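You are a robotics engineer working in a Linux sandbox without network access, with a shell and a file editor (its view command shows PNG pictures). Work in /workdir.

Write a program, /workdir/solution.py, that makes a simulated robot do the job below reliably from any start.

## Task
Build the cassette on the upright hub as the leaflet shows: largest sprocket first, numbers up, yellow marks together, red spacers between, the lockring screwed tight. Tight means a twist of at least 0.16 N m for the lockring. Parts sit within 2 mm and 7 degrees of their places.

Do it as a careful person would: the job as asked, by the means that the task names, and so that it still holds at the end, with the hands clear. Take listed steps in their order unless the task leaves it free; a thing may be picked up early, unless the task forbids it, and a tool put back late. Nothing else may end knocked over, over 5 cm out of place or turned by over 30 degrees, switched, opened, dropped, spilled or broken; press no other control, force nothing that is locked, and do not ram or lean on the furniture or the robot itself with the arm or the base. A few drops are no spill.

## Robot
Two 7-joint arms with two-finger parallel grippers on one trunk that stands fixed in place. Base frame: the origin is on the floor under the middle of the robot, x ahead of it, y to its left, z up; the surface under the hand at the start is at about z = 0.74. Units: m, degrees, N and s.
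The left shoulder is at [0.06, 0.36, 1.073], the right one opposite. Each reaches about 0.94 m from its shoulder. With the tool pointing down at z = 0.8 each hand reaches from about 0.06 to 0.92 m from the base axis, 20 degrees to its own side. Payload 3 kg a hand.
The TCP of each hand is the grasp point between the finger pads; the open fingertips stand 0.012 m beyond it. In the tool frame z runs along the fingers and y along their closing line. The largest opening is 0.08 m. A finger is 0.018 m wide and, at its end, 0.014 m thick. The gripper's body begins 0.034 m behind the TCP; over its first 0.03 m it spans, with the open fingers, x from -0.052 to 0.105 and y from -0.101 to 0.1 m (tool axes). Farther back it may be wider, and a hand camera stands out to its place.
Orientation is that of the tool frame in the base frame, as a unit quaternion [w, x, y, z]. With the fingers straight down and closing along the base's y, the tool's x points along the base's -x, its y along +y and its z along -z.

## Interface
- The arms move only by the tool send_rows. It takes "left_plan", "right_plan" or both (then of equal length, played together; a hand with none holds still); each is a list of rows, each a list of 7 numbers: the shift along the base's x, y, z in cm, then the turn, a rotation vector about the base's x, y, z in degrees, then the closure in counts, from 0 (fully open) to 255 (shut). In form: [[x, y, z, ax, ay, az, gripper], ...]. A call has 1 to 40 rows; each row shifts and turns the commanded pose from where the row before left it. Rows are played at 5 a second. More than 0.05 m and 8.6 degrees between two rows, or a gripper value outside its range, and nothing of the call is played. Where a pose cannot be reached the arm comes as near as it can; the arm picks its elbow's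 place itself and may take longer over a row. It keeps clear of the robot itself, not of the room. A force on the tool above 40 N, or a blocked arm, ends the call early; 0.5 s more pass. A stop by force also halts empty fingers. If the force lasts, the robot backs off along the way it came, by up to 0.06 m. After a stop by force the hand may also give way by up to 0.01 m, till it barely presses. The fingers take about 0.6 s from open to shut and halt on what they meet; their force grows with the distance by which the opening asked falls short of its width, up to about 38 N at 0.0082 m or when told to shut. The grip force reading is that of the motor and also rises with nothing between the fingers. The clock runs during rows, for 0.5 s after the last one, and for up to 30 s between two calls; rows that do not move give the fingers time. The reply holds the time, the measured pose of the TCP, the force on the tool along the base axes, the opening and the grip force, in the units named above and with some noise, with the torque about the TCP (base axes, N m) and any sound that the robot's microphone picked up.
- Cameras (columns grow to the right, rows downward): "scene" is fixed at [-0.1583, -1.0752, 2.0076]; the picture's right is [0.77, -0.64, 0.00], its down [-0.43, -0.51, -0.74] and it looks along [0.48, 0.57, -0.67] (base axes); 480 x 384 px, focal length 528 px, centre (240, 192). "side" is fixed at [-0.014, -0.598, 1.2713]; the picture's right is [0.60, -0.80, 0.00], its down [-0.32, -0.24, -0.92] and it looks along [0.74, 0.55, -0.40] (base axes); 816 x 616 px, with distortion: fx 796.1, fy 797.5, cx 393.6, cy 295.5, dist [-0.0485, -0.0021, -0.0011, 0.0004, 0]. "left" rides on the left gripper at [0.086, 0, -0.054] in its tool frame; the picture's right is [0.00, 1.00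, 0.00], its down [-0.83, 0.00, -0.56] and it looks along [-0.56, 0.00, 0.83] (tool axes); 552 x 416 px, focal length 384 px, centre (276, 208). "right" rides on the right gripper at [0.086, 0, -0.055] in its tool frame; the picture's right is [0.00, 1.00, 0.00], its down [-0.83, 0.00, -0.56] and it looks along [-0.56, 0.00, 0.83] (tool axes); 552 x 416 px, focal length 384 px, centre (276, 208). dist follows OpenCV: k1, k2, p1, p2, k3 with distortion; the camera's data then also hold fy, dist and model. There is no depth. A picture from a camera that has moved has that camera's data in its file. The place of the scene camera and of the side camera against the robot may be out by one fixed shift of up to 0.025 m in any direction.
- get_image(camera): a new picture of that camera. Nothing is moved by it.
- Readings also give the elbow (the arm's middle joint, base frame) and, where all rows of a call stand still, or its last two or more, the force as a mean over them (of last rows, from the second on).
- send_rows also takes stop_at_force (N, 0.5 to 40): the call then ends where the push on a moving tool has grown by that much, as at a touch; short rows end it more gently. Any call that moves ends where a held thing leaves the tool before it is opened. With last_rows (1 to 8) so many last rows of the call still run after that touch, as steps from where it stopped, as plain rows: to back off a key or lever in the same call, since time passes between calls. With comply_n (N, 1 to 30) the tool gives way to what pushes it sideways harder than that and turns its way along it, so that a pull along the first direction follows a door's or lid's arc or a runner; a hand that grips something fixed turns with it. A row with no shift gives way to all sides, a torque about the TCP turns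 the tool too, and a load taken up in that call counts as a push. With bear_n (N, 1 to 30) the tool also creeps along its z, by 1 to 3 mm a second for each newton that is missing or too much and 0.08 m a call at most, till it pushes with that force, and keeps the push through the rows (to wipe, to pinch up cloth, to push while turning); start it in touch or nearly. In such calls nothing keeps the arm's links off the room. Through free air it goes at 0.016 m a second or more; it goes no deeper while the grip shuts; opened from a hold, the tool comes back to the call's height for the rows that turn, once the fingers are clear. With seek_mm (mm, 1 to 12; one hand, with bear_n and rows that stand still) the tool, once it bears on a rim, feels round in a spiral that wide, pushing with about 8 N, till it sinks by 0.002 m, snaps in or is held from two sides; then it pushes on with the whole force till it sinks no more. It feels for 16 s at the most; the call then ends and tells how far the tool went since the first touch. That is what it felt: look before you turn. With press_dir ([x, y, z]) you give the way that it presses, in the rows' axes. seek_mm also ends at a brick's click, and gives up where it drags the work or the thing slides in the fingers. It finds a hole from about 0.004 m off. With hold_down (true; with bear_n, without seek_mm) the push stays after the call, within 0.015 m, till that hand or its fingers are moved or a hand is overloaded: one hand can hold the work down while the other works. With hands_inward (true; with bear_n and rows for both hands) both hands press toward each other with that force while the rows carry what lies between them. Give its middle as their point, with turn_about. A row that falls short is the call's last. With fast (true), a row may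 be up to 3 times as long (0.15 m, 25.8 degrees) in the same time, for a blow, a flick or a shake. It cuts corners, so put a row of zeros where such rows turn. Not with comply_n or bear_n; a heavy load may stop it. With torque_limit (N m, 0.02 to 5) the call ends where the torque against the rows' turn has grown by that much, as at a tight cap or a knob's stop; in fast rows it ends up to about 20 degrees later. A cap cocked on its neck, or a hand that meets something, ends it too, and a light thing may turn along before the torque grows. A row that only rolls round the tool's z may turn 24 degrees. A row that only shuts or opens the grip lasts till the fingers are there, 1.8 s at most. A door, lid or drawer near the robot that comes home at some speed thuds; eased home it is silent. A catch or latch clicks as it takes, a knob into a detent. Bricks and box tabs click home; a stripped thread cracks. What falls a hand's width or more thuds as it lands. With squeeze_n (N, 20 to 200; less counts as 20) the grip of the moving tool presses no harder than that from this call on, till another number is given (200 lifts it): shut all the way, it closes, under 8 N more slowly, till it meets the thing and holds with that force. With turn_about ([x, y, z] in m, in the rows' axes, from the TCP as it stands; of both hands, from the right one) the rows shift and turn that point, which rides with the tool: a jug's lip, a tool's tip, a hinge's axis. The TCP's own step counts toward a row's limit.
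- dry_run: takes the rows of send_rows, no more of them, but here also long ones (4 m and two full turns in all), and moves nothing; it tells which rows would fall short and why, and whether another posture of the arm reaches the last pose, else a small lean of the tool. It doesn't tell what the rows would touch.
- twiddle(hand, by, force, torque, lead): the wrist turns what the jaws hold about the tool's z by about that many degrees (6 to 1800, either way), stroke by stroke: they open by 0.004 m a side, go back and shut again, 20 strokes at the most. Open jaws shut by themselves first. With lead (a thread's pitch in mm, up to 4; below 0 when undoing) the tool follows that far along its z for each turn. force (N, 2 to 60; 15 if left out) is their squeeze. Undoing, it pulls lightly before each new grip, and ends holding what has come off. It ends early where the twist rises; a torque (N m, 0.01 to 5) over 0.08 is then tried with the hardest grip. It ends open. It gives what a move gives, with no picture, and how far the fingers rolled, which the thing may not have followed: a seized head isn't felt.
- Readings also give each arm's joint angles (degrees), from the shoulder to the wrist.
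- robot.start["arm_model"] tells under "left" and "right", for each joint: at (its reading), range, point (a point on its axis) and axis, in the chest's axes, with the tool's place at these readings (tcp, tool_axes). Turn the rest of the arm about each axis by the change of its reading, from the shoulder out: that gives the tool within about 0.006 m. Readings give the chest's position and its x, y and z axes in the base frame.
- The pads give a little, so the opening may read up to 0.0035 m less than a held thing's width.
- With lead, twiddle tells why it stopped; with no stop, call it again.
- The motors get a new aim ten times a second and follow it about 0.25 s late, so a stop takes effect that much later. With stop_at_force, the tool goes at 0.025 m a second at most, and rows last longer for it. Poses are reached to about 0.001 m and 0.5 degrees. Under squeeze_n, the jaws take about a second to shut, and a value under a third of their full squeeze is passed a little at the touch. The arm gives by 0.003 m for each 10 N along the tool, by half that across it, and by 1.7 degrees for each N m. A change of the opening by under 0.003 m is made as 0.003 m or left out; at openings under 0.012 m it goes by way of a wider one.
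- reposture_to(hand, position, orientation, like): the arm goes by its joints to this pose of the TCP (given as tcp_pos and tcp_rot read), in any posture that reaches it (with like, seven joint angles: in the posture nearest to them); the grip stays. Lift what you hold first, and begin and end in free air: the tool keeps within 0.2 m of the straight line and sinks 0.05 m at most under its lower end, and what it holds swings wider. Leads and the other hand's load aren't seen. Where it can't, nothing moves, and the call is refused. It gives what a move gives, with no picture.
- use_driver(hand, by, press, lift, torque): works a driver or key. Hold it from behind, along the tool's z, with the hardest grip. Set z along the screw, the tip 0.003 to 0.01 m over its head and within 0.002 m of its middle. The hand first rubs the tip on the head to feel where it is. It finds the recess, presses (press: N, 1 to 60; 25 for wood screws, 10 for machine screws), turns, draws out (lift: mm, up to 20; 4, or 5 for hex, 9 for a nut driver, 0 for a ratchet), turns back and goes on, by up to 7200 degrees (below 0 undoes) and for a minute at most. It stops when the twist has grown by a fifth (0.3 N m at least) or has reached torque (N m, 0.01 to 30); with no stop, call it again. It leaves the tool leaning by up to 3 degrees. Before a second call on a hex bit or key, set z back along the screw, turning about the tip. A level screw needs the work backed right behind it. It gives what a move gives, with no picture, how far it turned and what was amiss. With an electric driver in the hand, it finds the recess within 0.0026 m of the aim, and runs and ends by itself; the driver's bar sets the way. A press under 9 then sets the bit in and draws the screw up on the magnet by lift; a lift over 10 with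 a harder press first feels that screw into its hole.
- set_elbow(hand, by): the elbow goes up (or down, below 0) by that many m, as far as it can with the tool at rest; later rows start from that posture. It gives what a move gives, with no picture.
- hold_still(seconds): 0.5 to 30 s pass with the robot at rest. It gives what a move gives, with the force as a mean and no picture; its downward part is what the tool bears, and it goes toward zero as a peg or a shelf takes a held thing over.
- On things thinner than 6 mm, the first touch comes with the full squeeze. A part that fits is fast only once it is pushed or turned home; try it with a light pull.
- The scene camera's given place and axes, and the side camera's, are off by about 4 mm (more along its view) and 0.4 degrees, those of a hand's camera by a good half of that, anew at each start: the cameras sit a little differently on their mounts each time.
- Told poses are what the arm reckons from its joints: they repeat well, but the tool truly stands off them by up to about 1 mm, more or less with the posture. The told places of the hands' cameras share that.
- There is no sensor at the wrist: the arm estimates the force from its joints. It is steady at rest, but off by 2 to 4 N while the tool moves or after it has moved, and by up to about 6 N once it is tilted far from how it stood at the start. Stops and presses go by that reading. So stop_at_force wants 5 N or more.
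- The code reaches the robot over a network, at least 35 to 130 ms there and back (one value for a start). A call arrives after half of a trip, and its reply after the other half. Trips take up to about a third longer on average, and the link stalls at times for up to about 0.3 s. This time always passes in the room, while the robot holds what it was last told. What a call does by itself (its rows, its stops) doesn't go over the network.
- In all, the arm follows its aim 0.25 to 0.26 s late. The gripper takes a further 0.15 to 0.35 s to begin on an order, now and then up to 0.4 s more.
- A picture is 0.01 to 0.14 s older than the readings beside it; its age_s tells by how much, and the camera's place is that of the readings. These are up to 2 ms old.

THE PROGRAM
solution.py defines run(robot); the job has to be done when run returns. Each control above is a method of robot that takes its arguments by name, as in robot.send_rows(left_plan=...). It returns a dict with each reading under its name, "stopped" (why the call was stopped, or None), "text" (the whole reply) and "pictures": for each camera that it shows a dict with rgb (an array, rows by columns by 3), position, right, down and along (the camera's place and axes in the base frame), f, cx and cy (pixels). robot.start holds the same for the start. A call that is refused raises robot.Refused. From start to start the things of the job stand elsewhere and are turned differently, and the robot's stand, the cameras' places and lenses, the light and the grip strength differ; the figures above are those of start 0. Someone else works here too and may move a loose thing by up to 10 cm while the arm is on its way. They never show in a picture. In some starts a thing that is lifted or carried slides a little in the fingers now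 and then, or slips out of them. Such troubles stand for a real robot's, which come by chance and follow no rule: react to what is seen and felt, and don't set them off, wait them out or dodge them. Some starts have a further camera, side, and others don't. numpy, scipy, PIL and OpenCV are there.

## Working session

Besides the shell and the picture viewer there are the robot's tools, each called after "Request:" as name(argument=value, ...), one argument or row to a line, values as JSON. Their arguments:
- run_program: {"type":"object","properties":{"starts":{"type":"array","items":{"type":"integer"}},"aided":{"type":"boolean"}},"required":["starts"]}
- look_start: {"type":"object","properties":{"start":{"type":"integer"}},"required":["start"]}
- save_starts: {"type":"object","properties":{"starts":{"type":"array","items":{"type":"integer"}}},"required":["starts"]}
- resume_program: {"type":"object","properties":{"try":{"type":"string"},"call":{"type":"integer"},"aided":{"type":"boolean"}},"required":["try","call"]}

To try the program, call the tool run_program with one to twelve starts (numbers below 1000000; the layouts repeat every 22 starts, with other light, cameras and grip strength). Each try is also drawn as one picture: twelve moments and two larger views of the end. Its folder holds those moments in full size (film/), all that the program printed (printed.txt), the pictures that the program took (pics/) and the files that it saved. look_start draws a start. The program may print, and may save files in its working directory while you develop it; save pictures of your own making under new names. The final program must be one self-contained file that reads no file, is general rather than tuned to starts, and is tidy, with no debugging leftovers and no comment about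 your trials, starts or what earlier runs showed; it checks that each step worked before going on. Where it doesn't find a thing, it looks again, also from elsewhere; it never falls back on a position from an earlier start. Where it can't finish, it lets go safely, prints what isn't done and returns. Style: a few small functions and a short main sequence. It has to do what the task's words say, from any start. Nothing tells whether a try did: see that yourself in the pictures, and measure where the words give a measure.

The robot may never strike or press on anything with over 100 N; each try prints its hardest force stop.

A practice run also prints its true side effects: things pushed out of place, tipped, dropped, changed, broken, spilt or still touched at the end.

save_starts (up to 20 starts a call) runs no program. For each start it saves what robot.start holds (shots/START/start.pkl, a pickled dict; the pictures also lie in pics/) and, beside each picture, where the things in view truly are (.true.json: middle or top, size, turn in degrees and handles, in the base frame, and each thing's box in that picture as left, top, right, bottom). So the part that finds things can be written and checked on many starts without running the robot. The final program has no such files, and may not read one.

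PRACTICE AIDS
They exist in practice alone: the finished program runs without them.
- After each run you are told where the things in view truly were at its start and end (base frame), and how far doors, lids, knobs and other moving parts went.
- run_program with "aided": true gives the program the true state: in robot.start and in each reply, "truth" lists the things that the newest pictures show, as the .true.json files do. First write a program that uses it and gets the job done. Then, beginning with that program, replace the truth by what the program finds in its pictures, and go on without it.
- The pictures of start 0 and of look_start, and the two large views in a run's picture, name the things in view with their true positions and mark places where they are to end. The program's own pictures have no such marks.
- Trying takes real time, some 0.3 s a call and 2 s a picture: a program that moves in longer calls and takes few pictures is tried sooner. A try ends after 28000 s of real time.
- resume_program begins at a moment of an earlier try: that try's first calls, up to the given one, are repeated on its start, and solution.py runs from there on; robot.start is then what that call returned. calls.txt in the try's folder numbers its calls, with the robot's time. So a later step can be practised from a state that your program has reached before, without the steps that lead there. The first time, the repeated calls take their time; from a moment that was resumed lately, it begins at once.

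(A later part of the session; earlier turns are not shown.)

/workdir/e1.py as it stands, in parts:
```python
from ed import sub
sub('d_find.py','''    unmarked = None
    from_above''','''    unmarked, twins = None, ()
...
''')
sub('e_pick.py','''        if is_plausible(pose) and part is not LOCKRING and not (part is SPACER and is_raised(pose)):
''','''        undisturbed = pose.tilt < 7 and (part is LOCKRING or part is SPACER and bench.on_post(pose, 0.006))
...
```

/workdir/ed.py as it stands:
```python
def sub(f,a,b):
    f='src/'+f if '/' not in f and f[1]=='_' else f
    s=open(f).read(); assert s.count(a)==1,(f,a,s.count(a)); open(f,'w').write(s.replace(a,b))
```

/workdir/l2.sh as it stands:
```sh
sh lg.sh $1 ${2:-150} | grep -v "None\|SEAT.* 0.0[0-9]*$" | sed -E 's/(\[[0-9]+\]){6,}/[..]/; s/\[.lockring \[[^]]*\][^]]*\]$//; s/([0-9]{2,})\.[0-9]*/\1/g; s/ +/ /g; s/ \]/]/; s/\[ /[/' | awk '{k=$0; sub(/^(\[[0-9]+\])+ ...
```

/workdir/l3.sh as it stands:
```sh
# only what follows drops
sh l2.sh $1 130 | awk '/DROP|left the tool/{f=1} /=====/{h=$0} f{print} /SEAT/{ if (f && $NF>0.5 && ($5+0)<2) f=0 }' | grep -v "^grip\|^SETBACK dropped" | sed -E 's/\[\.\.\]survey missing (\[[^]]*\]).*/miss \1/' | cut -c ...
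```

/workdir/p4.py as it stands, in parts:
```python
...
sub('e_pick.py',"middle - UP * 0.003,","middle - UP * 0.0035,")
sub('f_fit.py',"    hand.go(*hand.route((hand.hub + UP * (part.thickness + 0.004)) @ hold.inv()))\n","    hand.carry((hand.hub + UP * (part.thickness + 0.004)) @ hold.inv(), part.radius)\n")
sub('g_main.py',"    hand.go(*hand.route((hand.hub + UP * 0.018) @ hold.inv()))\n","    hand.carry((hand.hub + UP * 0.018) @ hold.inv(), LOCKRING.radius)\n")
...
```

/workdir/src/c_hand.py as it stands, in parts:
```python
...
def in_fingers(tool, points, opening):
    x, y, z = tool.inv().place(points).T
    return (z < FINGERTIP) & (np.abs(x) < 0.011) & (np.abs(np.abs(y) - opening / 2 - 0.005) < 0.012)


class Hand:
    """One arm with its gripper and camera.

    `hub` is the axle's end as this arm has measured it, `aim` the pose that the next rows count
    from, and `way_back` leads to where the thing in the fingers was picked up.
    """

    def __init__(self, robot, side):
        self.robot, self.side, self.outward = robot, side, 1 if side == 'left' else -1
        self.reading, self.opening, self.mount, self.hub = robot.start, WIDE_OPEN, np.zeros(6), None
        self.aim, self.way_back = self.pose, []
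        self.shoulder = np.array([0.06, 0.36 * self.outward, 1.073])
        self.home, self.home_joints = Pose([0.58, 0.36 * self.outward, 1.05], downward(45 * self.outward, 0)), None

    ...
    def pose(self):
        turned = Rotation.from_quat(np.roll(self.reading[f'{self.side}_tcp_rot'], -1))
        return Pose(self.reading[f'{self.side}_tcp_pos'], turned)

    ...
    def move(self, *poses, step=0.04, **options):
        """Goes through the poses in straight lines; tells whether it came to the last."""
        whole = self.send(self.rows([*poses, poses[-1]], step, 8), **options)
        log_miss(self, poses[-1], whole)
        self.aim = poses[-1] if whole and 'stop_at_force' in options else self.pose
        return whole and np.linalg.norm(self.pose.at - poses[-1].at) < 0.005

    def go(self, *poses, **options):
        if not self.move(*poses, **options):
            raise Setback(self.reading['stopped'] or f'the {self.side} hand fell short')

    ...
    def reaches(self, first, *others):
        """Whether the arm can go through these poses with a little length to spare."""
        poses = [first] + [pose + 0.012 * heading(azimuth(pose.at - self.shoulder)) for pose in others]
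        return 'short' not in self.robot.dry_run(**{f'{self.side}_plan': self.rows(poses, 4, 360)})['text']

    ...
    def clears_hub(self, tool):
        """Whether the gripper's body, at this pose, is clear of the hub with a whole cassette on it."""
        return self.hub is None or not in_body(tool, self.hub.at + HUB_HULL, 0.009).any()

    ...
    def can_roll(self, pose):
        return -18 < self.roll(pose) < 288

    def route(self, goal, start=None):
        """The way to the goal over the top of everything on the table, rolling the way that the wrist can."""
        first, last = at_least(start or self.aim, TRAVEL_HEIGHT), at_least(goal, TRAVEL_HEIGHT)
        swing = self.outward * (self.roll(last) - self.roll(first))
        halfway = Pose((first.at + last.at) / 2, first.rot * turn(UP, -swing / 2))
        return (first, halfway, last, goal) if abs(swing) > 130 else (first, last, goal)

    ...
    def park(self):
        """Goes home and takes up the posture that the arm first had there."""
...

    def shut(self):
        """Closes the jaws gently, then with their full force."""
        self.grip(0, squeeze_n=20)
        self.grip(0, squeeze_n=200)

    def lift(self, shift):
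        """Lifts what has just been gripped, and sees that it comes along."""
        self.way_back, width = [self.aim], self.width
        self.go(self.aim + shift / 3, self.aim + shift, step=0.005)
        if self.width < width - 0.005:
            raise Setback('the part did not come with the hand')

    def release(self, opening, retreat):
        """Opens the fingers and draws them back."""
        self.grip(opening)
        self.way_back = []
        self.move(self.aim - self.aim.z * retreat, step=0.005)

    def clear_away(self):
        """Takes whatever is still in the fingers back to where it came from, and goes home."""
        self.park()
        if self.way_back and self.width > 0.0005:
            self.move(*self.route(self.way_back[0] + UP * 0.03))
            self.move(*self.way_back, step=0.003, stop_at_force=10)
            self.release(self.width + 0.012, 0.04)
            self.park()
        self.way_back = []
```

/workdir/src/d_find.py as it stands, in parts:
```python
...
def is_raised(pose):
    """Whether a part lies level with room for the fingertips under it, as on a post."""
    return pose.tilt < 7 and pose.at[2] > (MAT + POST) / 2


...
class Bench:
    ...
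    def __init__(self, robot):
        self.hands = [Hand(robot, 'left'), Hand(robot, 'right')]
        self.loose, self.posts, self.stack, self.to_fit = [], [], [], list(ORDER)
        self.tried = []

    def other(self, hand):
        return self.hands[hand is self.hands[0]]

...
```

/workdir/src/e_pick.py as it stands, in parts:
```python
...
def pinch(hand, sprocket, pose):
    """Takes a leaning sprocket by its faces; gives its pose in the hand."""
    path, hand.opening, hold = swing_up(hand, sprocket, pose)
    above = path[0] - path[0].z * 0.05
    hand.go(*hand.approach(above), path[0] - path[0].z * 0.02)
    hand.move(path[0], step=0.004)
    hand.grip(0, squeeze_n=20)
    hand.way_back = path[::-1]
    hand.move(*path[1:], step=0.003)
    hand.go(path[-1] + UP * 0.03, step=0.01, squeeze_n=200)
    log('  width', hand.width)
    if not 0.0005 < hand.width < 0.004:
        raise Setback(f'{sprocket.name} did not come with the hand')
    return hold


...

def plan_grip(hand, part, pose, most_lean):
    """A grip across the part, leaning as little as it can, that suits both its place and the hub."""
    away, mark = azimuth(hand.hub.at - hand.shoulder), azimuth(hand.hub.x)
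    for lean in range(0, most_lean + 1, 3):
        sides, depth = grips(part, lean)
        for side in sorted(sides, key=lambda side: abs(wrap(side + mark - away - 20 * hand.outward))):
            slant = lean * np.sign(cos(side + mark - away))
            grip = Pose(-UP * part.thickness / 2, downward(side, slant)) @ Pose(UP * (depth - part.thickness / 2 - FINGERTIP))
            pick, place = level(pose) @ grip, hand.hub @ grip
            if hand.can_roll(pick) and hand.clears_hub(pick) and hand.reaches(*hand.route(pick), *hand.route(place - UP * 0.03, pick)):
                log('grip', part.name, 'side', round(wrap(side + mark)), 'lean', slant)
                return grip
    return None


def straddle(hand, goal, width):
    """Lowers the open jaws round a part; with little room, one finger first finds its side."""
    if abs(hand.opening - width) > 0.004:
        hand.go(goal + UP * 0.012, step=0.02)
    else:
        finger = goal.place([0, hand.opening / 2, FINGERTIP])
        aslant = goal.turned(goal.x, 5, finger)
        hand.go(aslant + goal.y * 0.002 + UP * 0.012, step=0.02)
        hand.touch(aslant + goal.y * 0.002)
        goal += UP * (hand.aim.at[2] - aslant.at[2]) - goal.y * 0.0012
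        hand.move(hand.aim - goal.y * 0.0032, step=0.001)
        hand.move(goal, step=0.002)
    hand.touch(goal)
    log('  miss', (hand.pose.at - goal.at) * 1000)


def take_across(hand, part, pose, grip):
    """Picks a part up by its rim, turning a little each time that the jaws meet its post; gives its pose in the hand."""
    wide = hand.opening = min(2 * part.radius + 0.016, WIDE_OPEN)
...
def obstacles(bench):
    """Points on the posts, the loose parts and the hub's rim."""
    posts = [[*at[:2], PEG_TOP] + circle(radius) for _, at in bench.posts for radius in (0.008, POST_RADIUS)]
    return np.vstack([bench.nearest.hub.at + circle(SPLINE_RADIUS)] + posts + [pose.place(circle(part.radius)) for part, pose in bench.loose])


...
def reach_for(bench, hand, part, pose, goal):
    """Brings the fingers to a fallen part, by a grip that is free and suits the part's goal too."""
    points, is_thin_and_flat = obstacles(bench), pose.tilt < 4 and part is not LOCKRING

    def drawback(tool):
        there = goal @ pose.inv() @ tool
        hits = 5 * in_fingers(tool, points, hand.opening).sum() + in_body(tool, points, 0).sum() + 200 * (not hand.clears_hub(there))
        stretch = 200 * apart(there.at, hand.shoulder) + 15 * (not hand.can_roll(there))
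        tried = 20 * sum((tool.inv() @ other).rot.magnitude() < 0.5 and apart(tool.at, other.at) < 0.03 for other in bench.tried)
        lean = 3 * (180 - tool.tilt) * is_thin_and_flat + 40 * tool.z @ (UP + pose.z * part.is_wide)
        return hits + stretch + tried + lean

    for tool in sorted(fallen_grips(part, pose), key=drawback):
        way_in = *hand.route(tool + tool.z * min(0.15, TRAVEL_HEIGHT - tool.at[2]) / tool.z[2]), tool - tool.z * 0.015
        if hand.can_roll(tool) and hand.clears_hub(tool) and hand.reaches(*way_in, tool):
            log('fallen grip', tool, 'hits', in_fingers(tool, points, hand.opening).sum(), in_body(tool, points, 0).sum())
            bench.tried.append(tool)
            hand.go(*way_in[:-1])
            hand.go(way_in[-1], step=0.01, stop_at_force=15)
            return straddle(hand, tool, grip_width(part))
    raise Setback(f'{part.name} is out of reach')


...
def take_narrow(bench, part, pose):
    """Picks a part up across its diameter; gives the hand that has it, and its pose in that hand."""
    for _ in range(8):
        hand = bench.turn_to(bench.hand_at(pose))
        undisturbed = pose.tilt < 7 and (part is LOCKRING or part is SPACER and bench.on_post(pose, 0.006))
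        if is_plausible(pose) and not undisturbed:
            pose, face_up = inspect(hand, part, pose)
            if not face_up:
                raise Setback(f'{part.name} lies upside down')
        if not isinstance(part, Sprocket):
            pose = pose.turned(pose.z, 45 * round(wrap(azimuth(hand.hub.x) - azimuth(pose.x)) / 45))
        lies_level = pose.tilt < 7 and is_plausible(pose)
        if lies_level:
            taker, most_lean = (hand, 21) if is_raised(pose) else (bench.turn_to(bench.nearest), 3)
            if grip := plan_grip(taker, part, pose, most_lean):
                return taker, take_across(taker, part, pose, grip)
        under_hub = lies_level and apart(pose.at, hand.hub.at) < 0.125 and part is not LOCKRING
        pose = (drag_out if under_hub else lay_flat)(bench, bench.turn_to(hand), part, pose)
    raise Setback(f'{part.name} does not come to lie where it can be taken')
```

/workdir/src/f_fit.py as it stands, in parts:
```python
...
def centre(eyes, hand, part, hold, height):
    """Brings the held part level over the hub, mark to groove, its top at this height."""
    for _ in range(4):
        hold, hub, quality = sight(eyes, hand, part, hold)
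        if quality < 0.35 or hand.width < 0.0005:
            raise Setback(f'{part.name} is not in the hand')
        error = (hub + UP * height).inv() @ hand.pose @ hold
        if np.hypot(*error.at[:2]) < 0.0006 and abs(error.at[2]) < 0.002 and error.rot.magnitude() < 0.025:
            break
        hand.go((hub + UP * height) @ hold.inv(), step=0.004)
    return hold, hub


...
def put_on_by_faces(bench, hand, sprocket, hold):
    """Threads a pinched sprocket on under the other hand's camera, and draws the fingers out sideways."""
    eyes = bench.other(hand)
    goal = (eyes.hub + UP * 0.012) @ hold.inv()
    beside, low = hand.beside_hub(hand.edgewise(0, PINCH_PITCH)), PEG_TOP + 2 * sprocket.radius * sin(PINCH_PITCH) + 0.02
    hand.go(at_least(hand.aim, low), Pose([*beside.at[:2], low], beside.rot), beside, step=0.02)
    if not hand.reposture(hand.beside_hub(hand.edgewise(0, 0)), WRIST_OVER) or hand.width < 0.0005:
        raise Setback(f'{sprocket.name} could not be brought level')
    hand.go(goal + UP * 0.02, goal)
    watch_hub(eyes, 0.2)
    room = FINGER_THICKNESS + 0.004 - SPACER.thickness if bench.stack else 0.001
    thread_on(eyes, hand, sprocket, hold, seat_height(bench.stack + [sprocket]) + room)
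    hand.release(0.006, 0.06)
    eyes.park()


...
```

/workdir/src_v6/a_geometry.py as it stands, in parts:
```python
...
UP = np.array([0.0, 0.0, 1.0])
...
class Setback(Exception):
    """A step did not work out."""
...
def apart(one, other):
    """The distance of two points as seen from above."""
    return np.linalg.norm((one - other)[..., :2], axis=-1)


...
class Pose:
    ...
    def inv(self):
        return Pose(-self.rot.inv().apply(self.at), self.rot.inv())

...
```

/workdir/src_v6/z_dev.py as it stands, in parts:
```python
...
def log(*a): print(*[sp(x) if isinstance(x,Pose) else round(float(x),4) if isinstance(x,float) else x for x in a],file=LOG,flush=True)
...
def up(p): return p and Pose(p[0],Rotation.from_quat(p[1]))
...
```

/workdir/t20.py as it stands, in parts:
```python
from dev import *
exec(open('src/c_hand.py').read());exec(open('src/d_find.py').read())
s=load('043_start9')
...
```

```bash
cd /workdir; cp -r src src_v7; python - <<'E'
from ed import sub
sub('c_hand.py',"""    `hub` is the axle's end as this arm has measured it, `aim` the pose that the next rows count
    from, and `way_back` leads to where the thing in the fingers was picked up.
""","""    `hub` is the axle's end as this arm has measured it, and `aim` the pose that the next rows count
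    from. While a part is held, `way_back` leads to where it was picked up, and an opening under
    `least_width` means that it has slipped out.
""")
sub('c_hand.py',"""        self.aim, self.way_back = self.pose, []
""","""        self.aim, self.way_back, self.least_width, self.tried = self.pose, [], 0, []
""")
sub('c_hand.py',"""        return whole and np.linalg.norm(self.pose.at - poses[-1].at) < 0.005
""","""        if self.way_back and self.width < self.least_width:
            print(f'A part has slipped from the {self.side} hand')
            log('SLIP', self.pose)
            self.release(self.least_width + 0.008, 0)       # lest the jaws close on what lies below
            return False
        return whole and np.linalg.norm(self.pose.at - poses[-1].at) < 0.005
""")
sub('c_hand.py',"""f'the {self.side} hand fell short'""","""f'the {self.side} hand did not finish its move'""")
sub('c_hand.py',"""        \"\"\"Lifts what has just been gripped, and sees that it comes along.\"\"\"
        self.way_back, width = [self.aim], self.width
        self.go(self.aim + shift / 3, self.aim + shift, step=0.005)
        if self.width < width - 0.005:
            raise Setback('the part did not come with the hand')
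""","""        self.way_back, self.least_width = [self.aim], self.width - 0.005
        self.go(self.aim + shift / 3, self.aim + shift, step=0.005)
""")
sub('c_hand.py',"""        if self.way_back and self.width > 0.0005:
            self.move(*self.route(self.way_back[0] + UP * 0.03))
            self.move(*self.way_back, step=0.003, stop_at_force=10)
            self.release(self.width + 0.012, 0.04)
            self.park()
        self.way_back = []
""","""        if way_back := self.way_back:
            self.move(*self.route(way_back[0] + UP * 0.03))
            self.move(*way_back, step=0.003, stop_at_force=10)
            self.release(self.width + 0.012, 0.04)
            self.park()
""")
sub('c_hand.py',"""    def shut(self):
""","""    def times_tried(self, tool):
        return sum((tool.inv() @ other).rot.magnitude() < 0.5 and apart(tool.at, other.at) < 0.03 for other in self.tried)

    def shut(self):
""")
sub('d_find.py',"""        self.tried = []
""","")
sub('e_pick.py',"""    hand.way_back = path[::-1]
""","""    hand.way_back, hand.least_width = path[::-1], 0.0005
""")
sub('e_pick.py',"""    if not 0.0005 < hand.width < 0.004:""","""    if hand.width > 0.004:""")
sub('e_pick.py',"""def plan_grip(hand, part, pose, most_lean):""","""def plan_grip(bench, hand, part, pose, most_lean):""")
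sub('e_pick.py',"""            if hand.can_roll(pick) and hand.clears_hub(pick) and hand.reaches(""","""            free = is_raised(pose) or not (hand.times_tried(pick) or in_fingers(pick, obstacles(bench), 2 * part.radius + 0.016).any())
            if free and hand.can_roll(pick) and hand.clears_hub(pick) and hand.reaches(""")
sub('e_pick.py',"""plan_grip(taker, part""","""plan_grip(bench, taker, part""")
sub('e_pick.py',"""    log('  miss', (hand.pose.at - goal.at) * 1000)
""","""    log('  miss', (hand.pose.at - goal.at) * 1000)
    if hand.pose.at[2] > goal.at[2] + 0.007:
        hand.tried.append(goal)
        raise Setback('something is in the way of the fingers')
""")
sub('e_pick.py',"""        tried = 20 * sum((tool.inv() @ other).rot.magnitude() < 0.5 and apart(tool.at, other.at) < 0.03 for other in bench.tried)
""","")
sub('e_pick.py',"return hits + stretch + tried + lean","return hits + stretch + lean + 20 * hand.times_tried(tool)")
sub('e_pick.py',"bench.tried.append(tool)","hand.tried.append(tool)")
sub('f_fit.py',"quality < 0.35 or hand.width < 0.0005","quality < 0.35 or not hand.way_back")
sub('f_fit.py',"WRIST_OVER) or hand.width < 0.0005:","WRIST_OVER):")
E
grep -n "miss \[" runs/04[2-6]*/log.txt | awk -F'[][]' '{split($2,a," "); if (a[3]>3.6) print}' | cut -c1-100; python mk.py x11.py
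```

```text
runs/043_start10/log.txt:111:  miss [-0.15 -0.06 12.06]
runs/043_start10/log.txt:121:  miss [ 0.6  -1.03 12.41]
runs/043_start10/log.txt:505:  miss [-1.11 -0.76 11.71]
runs/043_start12/log.txt:248:  miss [-0.   -0.92 10.71]
runs/043_start12/log.txt:411:  miss [-0.16  0.22  8.24]
runs/043_start9/log.txt:165:  miss [ 1.43 -0.09  5.09]
runs/043_start9/log.txt:214:  miss [1.23 0.31 4.81]
runs/043_start9/log.txt:223:  miss [-0.61  0.24  5.67]
runs/043_start9/log.txt:232:  miss [0.8  0.18 5.4 ]
runs/043_start9/log.txt:241:  miss [-0.04 -0.25  6.4 ]
runs/043_start9/log.txt:284:  miss [0.89 0.55 5.83]
runs/043_start9/log.txt:293:  miss [0.03 0.17 5.09]
runs/043_start9/log.txt:302:  miss [ 1.43 -0.04  4.6 ]
runs/043_start9/log.txt:311:  miss [-0.06 -0.49  6.18]
runs/043_start9/log.txt:345:  miss [0.28 0.41 6.07]
runs/046_start9/log.txt:109:  miss [ 0.54 -0.54 11.6 ]
runs/046_start9/log.txt:113:  miss [ 0.04 -0.04 11.7 ]
runs/046_start9/log.txt:116:  miss [-0.36 -0.14 11.8 ]
runs/046_start9/log.txt:127:  miss [ 0.83 -0.66 11.55]
```

Request:
run_program(
  starts=[10,12,13],
)

```text
start 10: the program ran to its end; ended at 3226 s after 2101 calls; force stops 2, the hardest at 40 N; side effects: none; picture: runs/047_start10/film.png
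truly, at the start (base frame, m): cassette sprocket middle [0.859, 0.485, 0.775], turned -71.0 degrees; cassette sprocket middle [0.853, 0.325, 0.775], turned -71.0 degrees; cassette sprocket middle [0.735, 0.517, 0.775], turned -91.0 degrees; cassette sprocket middle [0.731, 0.411, 0.775], turned -107.0 degrees; cassette sprocket middle [0.726, 0.3, 0.775], turned -123.0 degrees; spacer ring middle [0.637, 0.516, 0.775], turned -92.0 degrees; spacer ring middle [0.634, 0.441, 0.775], turned -92.0 degrees; spacer ring middle [0.631, 0.366, 0.775], turned -92.0 degrees; spacer ring middle [0.628, 0.291, 0.775], turned -92.0 degrees; cassette sprocket middle [0.837, -0.139, 0.775], turned -101.0 degrees; cassette sprocket middle [0.828, -0.299, 0.775], turned -100.0 degrees; cassette sprocket middle [0.705, -0.142, 0.775], turned -125.0 degrees; cassette sprocket middle [0.704, -0.282, 0.775], turned -125.0 degrees; spacer ring middle [0.616, -0.094, 0.775], turned -93.0 degrees; spacer ring middle [0.612, -0.169, 0.775], turned -93.0 degrees; spacer ring middle [0.608, -0.244, 0.775], turned -93.0 degrees
truly, at the end (base frame, m): cassette sprocket middle [0.768, 0.085, 0.865], turned -90.0 degrees; cassette sprocket middle [0.769, 0.085, 0.878], turned -90.0 degrees; cassette sprocket middle [0.768, 0.085, 0.895], turned -90.0 degrees; cassette sprocket middle [0.623, 0.024, 0.741], turned 88.0 degrees; cassette sprocket middle [0.768, 0.085, 0.893], turned -90.0 degrees; spacer ring middle [0.642, 0.516, 0.775], turned -92.0 degrees; spacer ring middle [0.768, 0.085, 0.887], turned -86.0 degrees; spacer ring middle [0.768, 0.085, 0.891], turned -90.0 degrees; spacer ring middle [0.768, 0.085, 0.884], turned -82.0 degrees; cassette sprocket middle [0.768, 0.085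, 0.874], turned -90.0 degrees; cassette sprocket middle [0.768, 0.085, 0.869], turned -89.0 degrees; cassette sprocket middle [0.768, 0.085, 0.882], turned -89.0 degrees; cassette sprocket middle [0.768, 0.085, 0.889], turned -89.0 degrees; spacer ring middle [0.768, 0.085, 0.876], turned -96.0 degrees; spacer ring middle [0.768, 0.085, 0.867], turned -90.0 degrees; spacer ring middle [0.768, 0.085, 0.871], turned -90.0 degrees
A part has slipped from the right hand
A part has slipped from the left hand
A part has slipped from the left hand
A part has slipped from the right hand
A part has slipped from the left hand
A part has slipped from the left hand
A part has slipped from the left hand
A part has slipped from the left hand

start 12: the program ran to its end; ended at 2687 s after 1314 calls; force stops 0; side effects: none; picture: runs/047_start12/film.png
truly, at the start (base frame, m): cassette sprocket middle [0.828, 0.416, 0.775], turned -70.0 degrees; cassette sprocket middle [0.825, 0.256, 0.775], turned -69.0 degrees; cassette sprocket middle [0.703, 0.446, 0.775], turned -90.0 degrees; cassette sprocket middle [0.702, 0.34, 0.775], turned -106.0 degrees; cassette sprocket middle [0.7, 0.228, 0.775], turned -122.0 degrees; spacer ring middle [0.605, 0.442, 0.775], turned -91.0 degrees; spacer ring middle [0.604, 0.367, 0.775], turned -91.0 degrees; spacer ring middle [0.603, 0.292, 0.775], turned -91.0 degrees; spacer ring middle [0.602, 0.217, 0.775], turned -91.0 degrees; cassette sprocket middle [0.868, -0.203, 0.775], turned -100.0 degrees; cassette sprocket middle [0.864, -0.363, 0.775], turned -98.0 degrees; cassette sprocket middle [0.737, -0.209, 0.775], turned -123.0 degrees; cassette sprocket middle [0.739, -0.35, 0.775], turned -123.0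 degrees; spacer ring middle [0.646, -0.164, 0.775], turned -92.0 degrees; spacer ring middle [0.644, -0.239, 0.775], turned -92.0 degrees; spacer ring middle [0.642, -0.314, 0.775], turned -92.0 degrees
truly, at the end (base frame, m): cassette sprocket middle [0.768, 0.035, 0.865], turned -90.0 degrees; cassette sprocket middle [0.768, 0.035, 0.878], turned -90.0 degrees; cassette sprocket middle [0.768, 0.035, 0.897], turned -90.0 degrees; cassette sprocket middle [0.18, -0.056, 0.047], turned -120.0 degrees; cassette sprocket middle [0.768, 0.035, 0.893], turned -90.0 degrees; spacer ring middle [0.768, 0.035, 0.887], turned -73.0 degrees; spacer ring middle [0.768, 0.035, 0.884], turned -104.0 degrees; spacer ring middle [0.768, 0.035, 0.891], turned -90.0 degrees; spacer ring middle [0.768, 0.035, 0.895], turned -85.0 degrees; cassette sprocket middle [0.768, 0.035, 0.874], turned -91.0 degrees; cassette sprocket middle [0.768, 0.035, 0.869], turned -90.0 degrees; cassette sprocket middle [0.768, 0.035, 0.882], turned -90.0 degrees; cassette sprocket middle [0.768, 0.035, 0.889], turned -90.0 degrees; spacer ring middle [0.768, 0.035, 0.871], turned -79.0 degrees; spacer ring middle [0.768, 0.035, 0.88], turned 2.0 degrees; spacer ring middle [0.768, 0.035, 0.876], turned -89.0 degrees
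A part has slipped from the right hand
A part has slipped from the left hand
A part has slipped from the left hand
A part has slipped from the left hand
A part has slipped from the right hand
A part has slipped from the left hand
A part has slipped from the left hand
A part has slipped from the left hand

start 13: the program ran to its end; ended at 5686 s after 2908 calls; force stops 77, the hardest at 72 N; side effects: none; picture: runs/047_start13/film.png
truly, at the start (base frame, m): cassette sprocket middle [0.857, 0.369, 0.775], turned -69.0 degrees; cassette sprocket middle [0.857, 0.209, 0.775], turned -68.0 degrees; cassette sprocket middle [0.732, 0.397, 0.775], turned -89.0 degrees; cassette sprocket middle [0.732, 0.291, 0.775], turned -105.0 degrees; cassette sprocket middle [0.732, 0.179, 0.775], turned -121.0 degrees; spacer ring middle [0.634, 0.392, 0.775], turned -90.0 degrees; spacer ring middle [0.634, 0.317, 0.775], turned -90.0 degrees; spacer ring middle [0.634, 0.242, 0.775], turned -90.0 degrees; spacer ring middle [0.634, 0.167, 0.775], turned -90.0 degrees; cassette sprocket middle [0.829, -0.192, 0.775], turned -97.0 degrees; cassette sprocket middle [0.833, -0.352, 0.775], turned -95.0 degrees; cassette sprocket middle [0.699, -0.205, 0.775], turned -121.0 degrees; cassette sprocket middle [0.707, -0.345, 0.775], turned -120.0 degrees; spacer ring middle [0.606, -0.164, 0.775], turned -89.0 degrees; spacer ring middle [0.607, -0.239, 0.775], turned -89.0 degrees; spacer ring middle [0.609, -0.314, 0.775], turned -89.0 degrees
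truly, at the end (base frame, m): cassette sprocket middle [0.768, -0.015, 0.865], turned -89.0 degrees; cassette sprocket middle [0.768, -0.015, 0.878], turned -90.0 degrees; cassette sprocket middle [0.768, -0.015, 0.893], turned -90.0 degrees; cassette sprocket middle [0.627, 0.015, 0.741], turned -65.0 degrees; cassette sprocket middle [0.686, 0.313, 0.751], turned 102.0 degrees; spacer ring middle [0.768, -0.015, 0.876], turned -90.0 degrees; spacer ring middle [0.768, -0.015, 0.871], turned -85.0 degrees; spacer ring middle [0.768, -0.015, 0.88], turned -94.0 degrees; spacer ring middle [0.768, -0.015, 0.867], turned -89.0 degrees; cassette sprocket middle [0.768, -0.015, 0.874], turned -90.0 degrees; cassette sprocket middle [0.768, -0.015, 0.869], turned -90.0 degrees; cassette sprocket middle [0.768, -0.015, 0.882], turned -90.0 degrees; cassette sprocket middle [0.768, -0.015, 0.889], turned -89.0 degrees; spacer ring middle [0.768, -0.015, 0.884], turned -88.0 degrees; spacer ring middle [0.768, -0.015, 0.887], turned 175.0 degrees; spacer ring middle [0.602, -0.301, 0.767], turned -142.0 degrees
A part has slipped from the left hand
A part has slipped from the right hand
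A part has slipped from the right hand
A part has slipped from the left hand
```

```bash
cd /workdir; sh l3.sh 047_start13 | cut -c1-100 | awk 'NR<=110'
```

```text
DROP left [766 -13 892] 135 t176@-58
 left t=709 [766 -13 893] F[5.9, -2.6, -2.2] w0.0347 stopped in row 5 (left hand): the force on the 
 left t=710 [766 -13 894] F[8.6, -4.3, -2.9] w0.0347 stopped in row 2 (left hand): the force on the 
 left t=711 [766 -13 894] F[7.9, -3.1, -3.4] w0.0347 stopped in row 2 (left hand): the force on the 
 left t=712 [766 -13 894] F[6.1, -3.3, -3.1] w0.0347 stopped in row 2 (left hand): the force on the 
 left t=713 [766 -13 894] F[7.6, -3.6, -3.7] w0.0347 stopped in row 2 (left hand): the force on the 
 left t=714 [766 -13 894] F[5.5, -3.0, -4.3] w0.0347 stopped in row 2 (left hand): the force on the 
 left t=715 [766 -13 894] F[6.5, -2.8, -4.1] w0.0347 stopped in row 2 (left hand): the force on the 
 left t=716 [766 -13 894] F[6.5, -3.7, -3.1] w0.0347 stopped in row 2 (left hand): the force on the 
SETBACK the hub cannot be watched
[85][86] left t=719 [765 -12 894] F[6.9, -3.9, -4.3] w0.0346 stopped in row 2 (left hand): the force
 left t=720 [765 -12 894] F[6.7, -3.2, -3.1] w0.0346 stopped in row 2 (left hand): the force on the 
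 left t=721 [765 -12 894] F[7.8, -4.6, -3.6] w0.0346 stopped in row 2 (left hand): the force on the 
 left t=722 [765 -12 894] F[7.1, -5.0, -4.4] w0.0346 stopped in row 2 (left hand): the force on the 
 left t=723 [765 -12 894] F[6.0, -4.0, -4.9] w0.0346 stopped in row 2 (left hand): the force on the 
 left t=724 [765 -12 894] F[7.0, -3.6, -4.3] w0.0346 stopped in row 2 (left hand): the force on the 
 left t=725 [765 -12 894] F[6.2, -4.0, -4.8] w0.0346 stopped in row 2 (left hand): the force on the 
 left t=729 [765 -11 895] F[7.6, -3.5, -2.9] w0.0346 stopped in row 2 (left hand): the force on the 
 left t=731 [765 -11 895] F[5.8, -3.8, -4.8] w0.0346 stopped in row 2 (left hand): the force on the 
 left t=732 [765 -11 895] F[7.8, -4.2, -4.1] w0.0346 stopped in row 2 (left hand): the force on the 
 left t=733 [765 -11 896] F[17, -8.3, -6.3] w0.0346 stopped in row 2 (left hand): the force on the t
 left t=734 [765 -11 896] F[12, -6.6, -6.3] w0.0346 stopped in row 2 (left hand): the force on the t
 left t=735 [765 -11 896] F[12, -6.4, -6.2] w0.0346 stopped in row 2 (left hand): the force on the t
 left t=736 [765 -11 896] F[14, -8.5, -6.2] w0.0346 stopped in row 2 (left hand): the force on the t
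 left t=737 [765 -10 896] F[26, -13, -6.6] w0.0346 stopped in row 2 (left hand): the force on the to
 left t=738 [765 -10 896] F[14, -8.0, -5.1] w0.0346 stopped in row 2 (left hand): the force on the t
 left t=739 [765 -10 896] F[12, -7.2, -5.1] w0.0346 stopped in row 2 (left hand): the force on the t
[87][88]survey missing ['spacer', 'S18', 'S14', 'S12', 'lockring'] []
 suspect spacer [603 -165 777] -0.7 t0.9@-80
[89]inspect spacer [604 -164 778] 0.0 t2.1@-64 1.0 
 suspect spacer [610 -389 780] 2.5 t1.9@-167
[90]inspect spacer [609 -389 778] 0.0 t1.7@-39 1.0 
 suspect S14 [703 -192 763] -23 t72@-5
[91]inspect S14 [703 -194 773] -5.6 t12@-120 0.1919 [0.]
[93]inspect S14 [693 -213 772] -4.2 t4.5@-40 0.2734 [0.58]
[94]inspect S14 [708 -212 769] -14 t12@139 0.2857 [0.]
 suspect S12 [699 -182 753] -28 t72@7
[95]inspect S12 [708 -191 765] 2.6 t1.4@156 0.1875 [0.]
[96]inspect S12 [690 -179 753] 13 t59@-66 0.3942 [0.]
[98]inspect S12 [724 -178 740] 11 t61@-70 0.3628 [0.]
 suspect lockring [608 -167 781] -1.1 t0.6@-134
[99]inspect lockring [596 -142 783] -0.2 t2.2@-39 0.1167 
SETBACK the hub cannot be watched
[103][104] left t=905 [764 -9. 897] F[15, -9.0, -5.7] w0.0346 stopped in row 3 (left hand): the forc
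 left t=906 [764 -9. 897] F[14, -8.4, -5.0] w0.0346 stopped in row 2 (left hand): the force on the t
 left t=907 [764 -8.9 897] F[11, -6.6, -4.8] w0.0346 stopped in row 2 (left hand): the force on the 
 left t=908 [763 -8.8 897] F[13, -6.4, -5.4] w0.0346 stopped in row 2 (left hand): the force on the 
 left t=909 [763 -8.8 897] F[12, -6.8, -5.6] w0.0346 stopped in row 2 (left hand): the force on the 
 left t=910 [763 -8.8 897] F[19, -10, -7.3] w0.0346 stopped in row 2 (left hand): the force on the t
 left t=911 [763 -8.6 897] F[11, -5.3, -5.4] w0.0346 stopped in row 2 (left hand): the force on the 
 left t=915 [763 -8.5 897] F[28, -14, -8.3] w0.0346 stopped in row 2 (left hand): the force on the t
 left t=916 [763 -8.4 897] F[17, -10, -5.6] w0.0346 stopped in row 2 (left hand): the force on the t
 left t=917 [763 -8.4 897] F[15, -8.9, -4.2] w0.0346 stopped in row 2 (left hand): the force on the 
 left t=918 [763 -8.4 898] F[28, -14, -5.4] w0.0346 stopped in row 2 (left hand): the force on the t
 left t=919 [763 -8.4 898] F[19, -10, -5.1] w0.0346 stopped in row 1 (left hand): the force on the t
 left t=920 [763 -8.4 898] F[15, -8.8, -4.4] w0.0346 stopped in row 2 (left hand): the force on the 
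 left t=921 [763 -8.3 898] F[14, -7.3, -3.8] w0.0346 stopped in row 2 (left hand): the force on the 
[105][106][107]survey missing ['spacer', 'S18', 'S14', 'S12'] 
 suspect spacer [609 -312 778] -9.5 t46@66
[108]inspect spacer [607 -314 778] 0.0 t2.2@-7 1.0 
 suspect spacer [610 -388 777] 4.3 t0.5@85
[109]inspect spacer [609 -389 778] 0.0 t2.2@-57 1.0 
 suspect S14 [702 -191 762] -27 t73@-3
[110]inspect S14 [703 -194 776] -5.9 t13@-119 0.2242 [0.]
[111]inspect S14 [685 -197 784] 10 t17@137 0.45 [0.]
[113]inspect S14 [702 -188 747] 1.5 t4.5@-166 0.2381 [0.]
 suspect S12 [694 -180 747] -26 t72@6
[114]inspect S12 [690 -183 743] 9.4 t63@-73 0.2745 [0.]
[117]inspect S12 [728 -164 727] 8.7 t55@-67 0.3271 [0.]
 suspect S12 [681 -222 749] 24 t72@-43
[118]inspect S12 [690 -221 767] -2.7 t8.0@142 0.1771 [0.]
[120]inspect S12 [709 -229 751] -21 t69@-137 0.4608 [0.]
[121]inspect S12 [677 -226 752] -16 t38@151 0.3889 [0.]
SETBACK the hub cannot be watched
[122][123] left t=1097 [762 -5.5 900] F[7.9, -4.0, -4.4] w0.0342 stopped in row 3 (left hand): the f
 left t=1098 [760 -2. 900] F[-12, 10, 12] w0.0286 stopped in row 2 (left hand): the force on the too
 left t=1099 [760 -1.3 902] F[7.5, -6.0, -3.6] w0.0283 stopped in row 3 (left hand): the force on th
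 left t=1100 [760 -1.3 902] F[10, -7.4, -3.8] w0.0283 stopped in row 2 (left hand): the force on the
 left t=1101 [759 -0.3 902] F[10, -6.5, -3.6] w0.0279 stopped in row 2 (left hand): the force on the
 left t=1102 [759 -0.3 902] F[13, -6.9, -5.9] w0.0281 stopped in row 3 (left hand): the force on the
 left t=1103 [759 -0.3 902] F[12, -7.2, -4.0] w0.0279 stopped in row 2 (left hand): the force on the
 left t=1108 [760 1.1 903] F[19, -10, -4.9] w0.0266 stopped in row 2 (left hand): the force on the t
 left t=1110 [760 1.1 903] F[4.2, -3.7, -5.3] w0.0266 stopped in row 2 (left hand): the force on the
 left t=1111 [760 1.2 903] F[7.4, -5.3, -5.1] w0.0265 stopped in row 2 (left hand): the force on the
 left t=1112 [760 1.2 903] F[1.0, -1.8, -4.7] w0.0265 stopped in row 2 (left hand): the force on the
 left t=1113 [760 1.3 903] F[1.3, -0.9, -4.1] w0.0266 stopped in row 2 (left hand): the force on the
 left t=1114 [760 1.3 904] F[9.1, -4.9, -5.3] w0.0266 stopped in row 2 (left hand): the force on the
 left t=1115 [760 1.4 903] F[9.0, -3.6, -4.5] w0.0265 stopped in row 2 (left hand): the force on the
 left t=1116 [760 1.4 904] F[-2.1, -3.0, 0.1] w0.0265 stopped in row 2 (left hand): the force on the
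 left t=1117 [760 1.6 904] F[4.3, -3.1, -5.2] w0.0265 stopped in row 2 (left hand): the force on the
[124][125]survey missing ['spacer', 'S18', 'S14', 'S12', 'lockring'] []
 suspect spacer [604 -166 778] -0.0 t1.6@-160
[126]inspect spacer [605 -164 777] 0.1 t3.4@-58 1.0 
 suspect spacer [607 -314 778] -2.4 t0.1@62
[127]inspect spacer [607 -314 777] 0.0 t1.5@-87 1.0 
 suspect S18 [684 -199 760] 132 t12@-106
[128]inspect S18 [702 -202 768] -8.2 t17@-155 0.2457 [0.]
[131]inspect S18 [691 -191 766] 135 t7.2@-148 0.6084 [25]
 suspect S14 [705 -193 766] -22 t72@-5
[132]inspect S14 [703 -194 776] -6.3 t14@-117 0.2244 [0.]
[134]inspect S14 [694 -213 771] -4.3 t4.7@-35 0.2868 [0.65]
[135]inspect S14 [700 -221 781] 1.3 t2.5@-92 0.2619 [0.]
 suspect S14 [679 -213 762] 100 t52@-98
[136]inspect S14 [690 -215 772] -2.6 t7.3@39 0.1676 [0.11]
 suspect S12 [695 -181 748] -26 t71@7
[140]inspect S12 [713 -200 755] 3.8 t26@-168 0.3267 [0.]
[141]inspect S12 [688 -183 742] 35 t31@-39 0.3491 [0.15]
[142]inspect S12 [727 -174 735] 22 t63@-54 0.4804 [0.]
 suspect lockring [586 -161 765] -0.5 t10@-162
[143]inspect lockring [592 -139 773] -0.0 t1.7@-22 0.1167 
```

```bash
cd /workdir; sh l3.sh 047_start10 | cut -c1-100 | grep -v "^ suspect\| 0\.[0-5][0-9]* \(\[.*\)\?$" | awk 'NR<=130'
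```

```text
DROP right [765 84 913] 0.4 t164@1
SLIP [764 84 916] 0.4 t164@2
SETBACK the right hand did not finish its move
miss ['spacer']
[102]SEAT spacer [0.51 -4.8 14] -0.3 t11 153 0.34
[103]astray [-5.3 9.5 -8.2] 173 t48@-109 0.8451
===== spacer [773 76 894] -6.0 t48@72
fallen grip [773 75 902] 71 t180@0 hits 6 0
 gripped 0.0347 0.041
SETBACK spacer is not between the fingers
miss ['spacer']
[116]SEAT spacer [2.8 -3.1 12] -1.0 t32 74 0.35
[117]astray [-3.5 8.6 -8.8] -173 t46@114 0.7615
===== spacer [771 77 893] 7.1 t46@-65
fallen grip [771 78 901] 115 t180@0 hits 0 0
 gripped 0.0374 0.041
 set down [0.75 1.1 -3.5]
[118]inspect spacer [609 49 743] 0.0 t4.0@-15 1.0 
[119]take spacer [608 48 743] -179 t0.6@90 0.8833
 gripped 0.0374
 gripped 0.0403
 reached [-0.32 -0.26 -4.2] -0.2 t0.5@11 release -0.0193
[122]SEAT spacer [-1.7 0.08 -3.0] -0.2 t2.7 -149 0.94
DROP left [731 413 814] -10 t179@-19
SLIP [731 413 814] -10 t179@-19
SETBACK the left hand did not finish its move
miss ['S18']
[148]inspect S18 [733 425 773] 166 t31@88 0.9885 [105]
===== S18 [733 425 773] 166 t31@88
[149]inspect S18 [733 425 773] 166 t31@88 0.9943 [106]
fallen grip [733 425 781] 87 t180@0 hits 0 0
 gripped 0.0367 0.0779
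SETBACK S18 is not between the fingers
miss ['S18']
[160]inspect S18 [713 426 771] 163 t29@142 1.0 [113]
===== S18 [713 426 771] 163 t29@142
[161]inspect S18 [713 426 771] 163 t29@142 1.0 [119]
fallen grip [713 425 779] 141 t180@0 hits 0 0
 left t=1436 [711 424 780] F[-2.6, -2.8, 6.2] w0.0042 stopped in row 7 (left hand): the held thing l
 gripped 0.0028 0.0779
SETBACK S18 is not between the fingers
miss ['S18']
[172]inspect S18 [704 419 770] 167 t26@168 0.9944 [121]
===== S18 [704 419 770] 167 t26@168
[173]inspect S18 [704 419 770] 167 t26@168 1.0 [125]
fallen grip [705 419 777] -11 t180@-0 hits 0 0
 gripped 0.0777 0.0779
 set down [-0.2 -0.06 -5.9]
[174]inspect S18 [612 45 742] 0.9 t0.3@-28 0.9965 [84]
[175]take S18 [612 45 742] 0.7 t0.3@92 1.0
 gripped 0.0
GAVE UP S18 S18 is not between the fingers
===== spacer [642 515 778] -91 t1.2@-108
 left t=1610 [599 502 978] F[2.7, -1.6, 1.0] w0.0798 stopped in row 9 (left hand): the arm was block
 left t=1612 [600 506 976] F[2.9, -1.3, 1.6] w0.0798 stopped in row 3 (left hand): the arm was block
[176]inspect spacer [642 516 780] 0.0 t0.7@98 1.0 
 left t=1617 [603 517 968] F[2.7, -1.0, 1.0] w0.057 stopped in row 3 (left hand): the arm was blocke
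SETBACK stopped in row 3 (left hand): the arm was blocked; the commanded pose is now the measured on
miss []
===== spacer [638 441 776] 87 t1.1@-73
[187]take spacer [640 441 778] 177 t1.3@-170 0.775
 gripped 0.0399
DROP left [703 263 865] -1.0 t179@134
SLIP [703 263 865] -1.0 t179@134
SETBACK the left hand did not finish its move
miss ['spacer']
[198]inspect spacer [689 306 766] -0.3 t47@170 0.8917 
[199]twins [689 305 765] -0.2 t47@170 0.97 [692 305 765] yaw 175 tilt 45@-9 0.89
===== spacer [689 305 765] -0.2 t47@170
[200]inspect spacer [689 306 767] 6.4 t47@170 0.8583 
[201]twins [689 306 766] 6.4 t47@170 0.97 [692 305 768] yaw -174 tilt 47@-10 0.84
fallen grip [690 306 773] 169 t180@0 hits 0 0
 gripped 0.0374 0.041
 set down [0.31 -0.21 -2.0]
[202]inspect spacer [618 45 746] -0.0 t4.6@-80 0.7583 
[203]take spacer [617 46 745] 179 t0.5@160 0.925
 gripped 0.0374
 gripped 0.0403
 reached [-0.25 -0.12 -4.5] 0.4 t0.2@138 release -0.0127
[206]SEAT spacer [-0.58 -0.18 -2.3] 0.2 t1.8 68 0.89
DROP right [730 -115 840] 7.6 t168@7
SLIP [731 -115 840] 7.6 t168@7
SETBACK the right hand did not finish its move
miss []
===== S16 [722 -196 752] 152 t0.4@-93
[219]inspect S16 [721 -194 752] 152 t0.3@166 1.0 [84]
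fallen grip [721 -194 759] -103 t180@0 hits 0 0
 gripped 0.0686 0.0699
 set down [0.6 0.83 2.4]
[220]inspect S16 [612 46 744] 73 t0.7@-42 0.7734 [98]
[221]take S16 [612 46 744] 73 t0.5@135 0.8333
 gripped 0.0689
 reached [-0.4 0.52 -4.0] 0.4 t0.3@-120 release -0.0124
[224]SEAT S16 [1.5 -0.41 8.3] 1.9 t18 -24 0.83
 pressed 11
[225]SEAT S16 [0.23 -0.33 1.1] 0.8 t0.1 -160 0.6
DROP left [732 300 815] -7.5 t180@-0
SLIP [732 300 815] -7.5 t179@176
SETBACK the left hand did not finish its move
miss []
===== S14 [733 300 778] 146 t0.2@-153
[244]inspect S14 [731 300 776] 146 t0.5@-142 1.0 [111]
[245]take S14 [732 299 776] 146 t0.2@-143 1.0
 gripped 0.0609
 reached [0.17 -0.05 -6.3] 0.0 t0.3@-39 release -0.0079
[248]SEAT S14 [0.08 -0.27 0.01] 0.6 t0.5 -145 0.6
DROP left [643 515 816] -0.0 t179@45
SLIP [643 515 816] -0.0 t179@45
GAVE UP spacer the left hand did not finish its move
===== S12 [740 517 779] 179 t0.4@149
[283]inspect S12 [740 518 777] 179 t0.7@-84 0.9948 [108]
[284]take S12 [740 517 776] 179 t0.2@-117 1.0
 gripped 0.0532
DROP left [764 151 926] 6.2 t179@-42
SLIP [764 152 926] 6.2 t179@-42
SETBACK the left hand did not finish its move
miss []
===== S12 [765 190 749] -0.2 t0.5@-98
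[295]inspect S12 [761 187 744] 179 t0.4@-118 0.9948 [54]
fallen grip [761 185 752] 106 t164@-73 hits 0 30
[296]inspect S12 [766 187 743] -179 t0.4@-106 0.9948 [60]
fallen grip [766 184 752] 97 t164@-83 hits 0 35
 left t=2511 [777 185 757] F[1.3, -1.3, 2.2] w0.0046 stopped in row 4 (left hand): the force on the 
[297]inspect S12 [774 187 743] -178 t0.5@76 1.0 [64]
fallen grip [775 184 752] 98 t164@-82 hits 0 34
[298]inspect S12 [778 187 744] -177 t0.8@104 1.0 [55]
fallen grip [779 184 753] 104 t164@-76 hits 0 25
[299]inspect S12 [787 187 743] -178 t0.8@-59 1.0 [58]
fallen grip [785 185 752] 53 t164@-127 hits 0 9
[300]inspect S12 [792 187 743] -176 t1.0@19 1.0 [63]
```

```bash
cd /workdir; sh l3.sh 047_start12 | cut -c1-100 | grep -v "^ suspect\| 0\.[0-5][0-9]* \(\[.*\)\?$" | awk 'NR<=130'
```

```text
DROP right [767 34 914] -0.4 t174@-2
SLIP [766 35 915] -0.5 t174@-1
SETBACK the right hand did not finish its move
miss []
===== spacer [702 -32 742] 111 t0.2@173
[98]inspect spacer [701 -32 743] 0.0 t2.5@-27 1.0 
fallen grip [701 -31 751] -116 t164@63 hits 0 4
[99]inspect spacer [683 -32 743] 0.0 t3.4@-31 1.0 
fallen grip [683 -32 751] -166 t164@14 hits 0 1
[100]inspect spacer [683 -32 743] 0.0 t2.7@-26 1.0 
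fallen grip [681 -32 750] -160 t172@19 hits 0 10
[101]inspect spacer [664 -31 742] 0.0 t3.6@-24 1.0 
[102]take spacer [662 -32 743] -180 t0.4@121 0.8833
 gripped 0.0374
 gripped 0.0402
 reached [-0.42 -0.22 -5.6] -0.1 t0.0@31 release -0.0193
[107]SEAT spacer [-0.92 -0.12 -1.6] 0.0 t3.4 -177 0.92
DROP left [726 221 859] -2.7 t179@89
SLIP [726 220 860] -2.7 t180@-0
SETBACK the left hand did not finish its move
miss ['S18', 'S14']
[131]inspect S18 [723 259 768] 170 t24@79 0.9728 [154]
[132]inspect S14 [700 231 780] 149 t22@82 0.7122 [162]
===== S18 [723 259 768] 170 t24@79
[133]inspect S18 [723 259 768] 170 t24@79 0.9783 [150]
fallen grip [723 260 776] 79 t172@79 hits 0 0
 gripped 0.0206 0.0779
SETBACK S18 is not between the fingers
miss ['S18', 'S14']
[142]inspect S18 [747 256 765] 167 t20@8 0.9948 [145]
===== S18 [747 256 765] 167 t20@8
[147]inspect S18 [748 256 765] 167 t20@8 1.0 [143]
fallen grip [747 256 773] 8.1 t180@0 hits 0 0
 gripped 0.0773 0.0779
 set down [-0.03 -0.18 -6.2]
[148]inspect S18 [613 -26 742] -26 t0.2@-58 1.0 [61]
[149]take S18 [612 -27 742] -26 t0.4@67 1.0
 left t=1469 [612 -28 753] F[-0.7, -1.9, 0.3] w0.0 stopped in row 2 (left hand): the held thing left
 gripped 0.0
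SETBACK S18 is not between the fingers
miss ['S14']
[158]inspect S14 [722 226 769] 135 t34@-5 0.9773 [165]
===== S18 [620 -25 745] -30 t0.4@-63
[159]inspect S18 [617 -25 742] -31 t0.2@-41 1.0 [58]
[160]take S18 [616 -25 741] -30 t0.4@89 1.0
 gripped 0.0767
 left t=1575 [749 26 926] F[-0.9, -1.8, -0.4] w0.0526 stopped in row 24 (left hand): the held thing 
SLIP [749 26 926] 43 t179@145
GAVE UP S18 the left hand did not finish its move
===== spacer [604 438 779] -91 t0.9@-106
[161]take spacer [604 440 777] 178 t0.7@-116 0.7667
 gripped 0.0405
DROP left [679 253 820] -0.6 t179@123
SLIP [679 252 819] -0.7 t179@135
SETBACK the left hand did not finish its move
miss ['S14']
[170]inspect S14 [722 225 769] 135 t34@-5 0.9924 [161]
===== spacer [659 306 754] -163 t0.2@-76
[171]inspect spacer [658 307 753] 0.0 t1.6@-63 1.0 
[172]take spacer [658 306 752] 180 t0.4@-66 0.825
 gripped 0.0402
 reached [0.39 0.23 -4.9] 0.1 t0.2@55 release -0.013
[177]SEAT spacer [-0.45 -0.14 -1.6] -0.0 t2.5 4 0.96
DROP right [743 -285 820] -21 t174@-21
SLIP [743 -285 820] -21 t174@-21
SETBACK the right hand did not finish its move
miss ['S16', 'S14']
[188]inspect S16 [749 -346 773] 143 t37@18 1.0 [125]
[189]inspect S14 [722 225 770] 135 t34@-4 1.0 [171]
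===== S16 [749 -346 773] 143 t37@18
[190]inspect S16 [749 -347 773] 143 t37@18 0.9933 [123]
fallen grip [749 -347 781] 18 t180@0 hits 0 0
 gripped 0.0689 0.0699
 set down [1.3 0.3 -4.9]
[191]inspect S16 [616 -25 742] -49 t0.2@-99 1.0 [47]
[192]take S16 [615 -26 742] -48 t0.4@92 1.0
 gripped 0.0687
 reached [-0.02 -0.29 -5.6] -0.2 t0.2@-137 release -0.0124
[195]SEAT S16 [-0.17 0.17 0.12] -0.3 t0.7 -62 0.86
DROP left [702 180 840] 29 t179@-49
SLIP [702 180 839] 29 t179@-42
SETBACK the left hand did not finish its move
miss []
===== S14 [716 177 754] 157 t0.3@-1
[211]inspect S14 [713 178 752] 157 t0.7@115 0.9911 [110]
[212]take S14 [713 178 751] 157 t0.6@6 0.9355
 gripped 0.0608
 reached [-0.38 0.26 -6.2] -0.1 t0.2@94 release -0.0083
[215]SEAT S14 [0.16 -0.12 0.14] 0.0 t0.8 -26 0.9
DROP left [768 35 912] 6.8 t179@-47
SLIP [768 35 912] 6.8 t179@-47
SETBACK the left hand did not finish its move
miss ['spacer']
[228]SEAT spacer [-0.34 0.22 -0.19] -0.3 t1.4 -168 0.99
DROP left [718 342 820] 7.1 t179@94
SLIP [718 341 820] 7.0 t179@138
SETBACK the left hand did not finish its move
miss ['S12']
[240]inspect S12 [707 406 765] -178 t30@-79 0.9909 [99]
===== S12 [707 406 765] -178 t30@-79
[241]inspect S12 [707 406 765] -178 t30@-79 1.0 [106]
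fallen grip [707 407 773] -79 t180@-0 hits 0 0
 gripped 0.0533 0.0539
 set down [0.23 0.34 -5.8]
[242]inspect S12 [616 -24 742] 78 t0.4@-85 1.0 [71]
[243]take S12 [614 -26 741] 79 t0.3@121 1.0
 gripped 0.0529
 reached [-0.44 -0.1 -2.1] -0.4 t0.2@-141 release -0.0041
 reached [0.28 0.12 -4.3] 0.2 t0.3@121 release -0.0041
[248]SEAT S12 [-0.32 0.04 -0.02] 0.2 t0.7 -34 0.86
DROP left [767 35 915] 136 t179@-49
 left t=2438 [767 35 938] F[-0.3, -2.2, -1.4] w0.0 stopped in row 6 (left hand): the held thing left
[250]SEAT lockring [0.19 0.5 7.] 0.4 t1.3 28 0.9
[251]SEAT lockring [-0.61 -0.09 0.83] 0.8 t0.8 4 0.97
```

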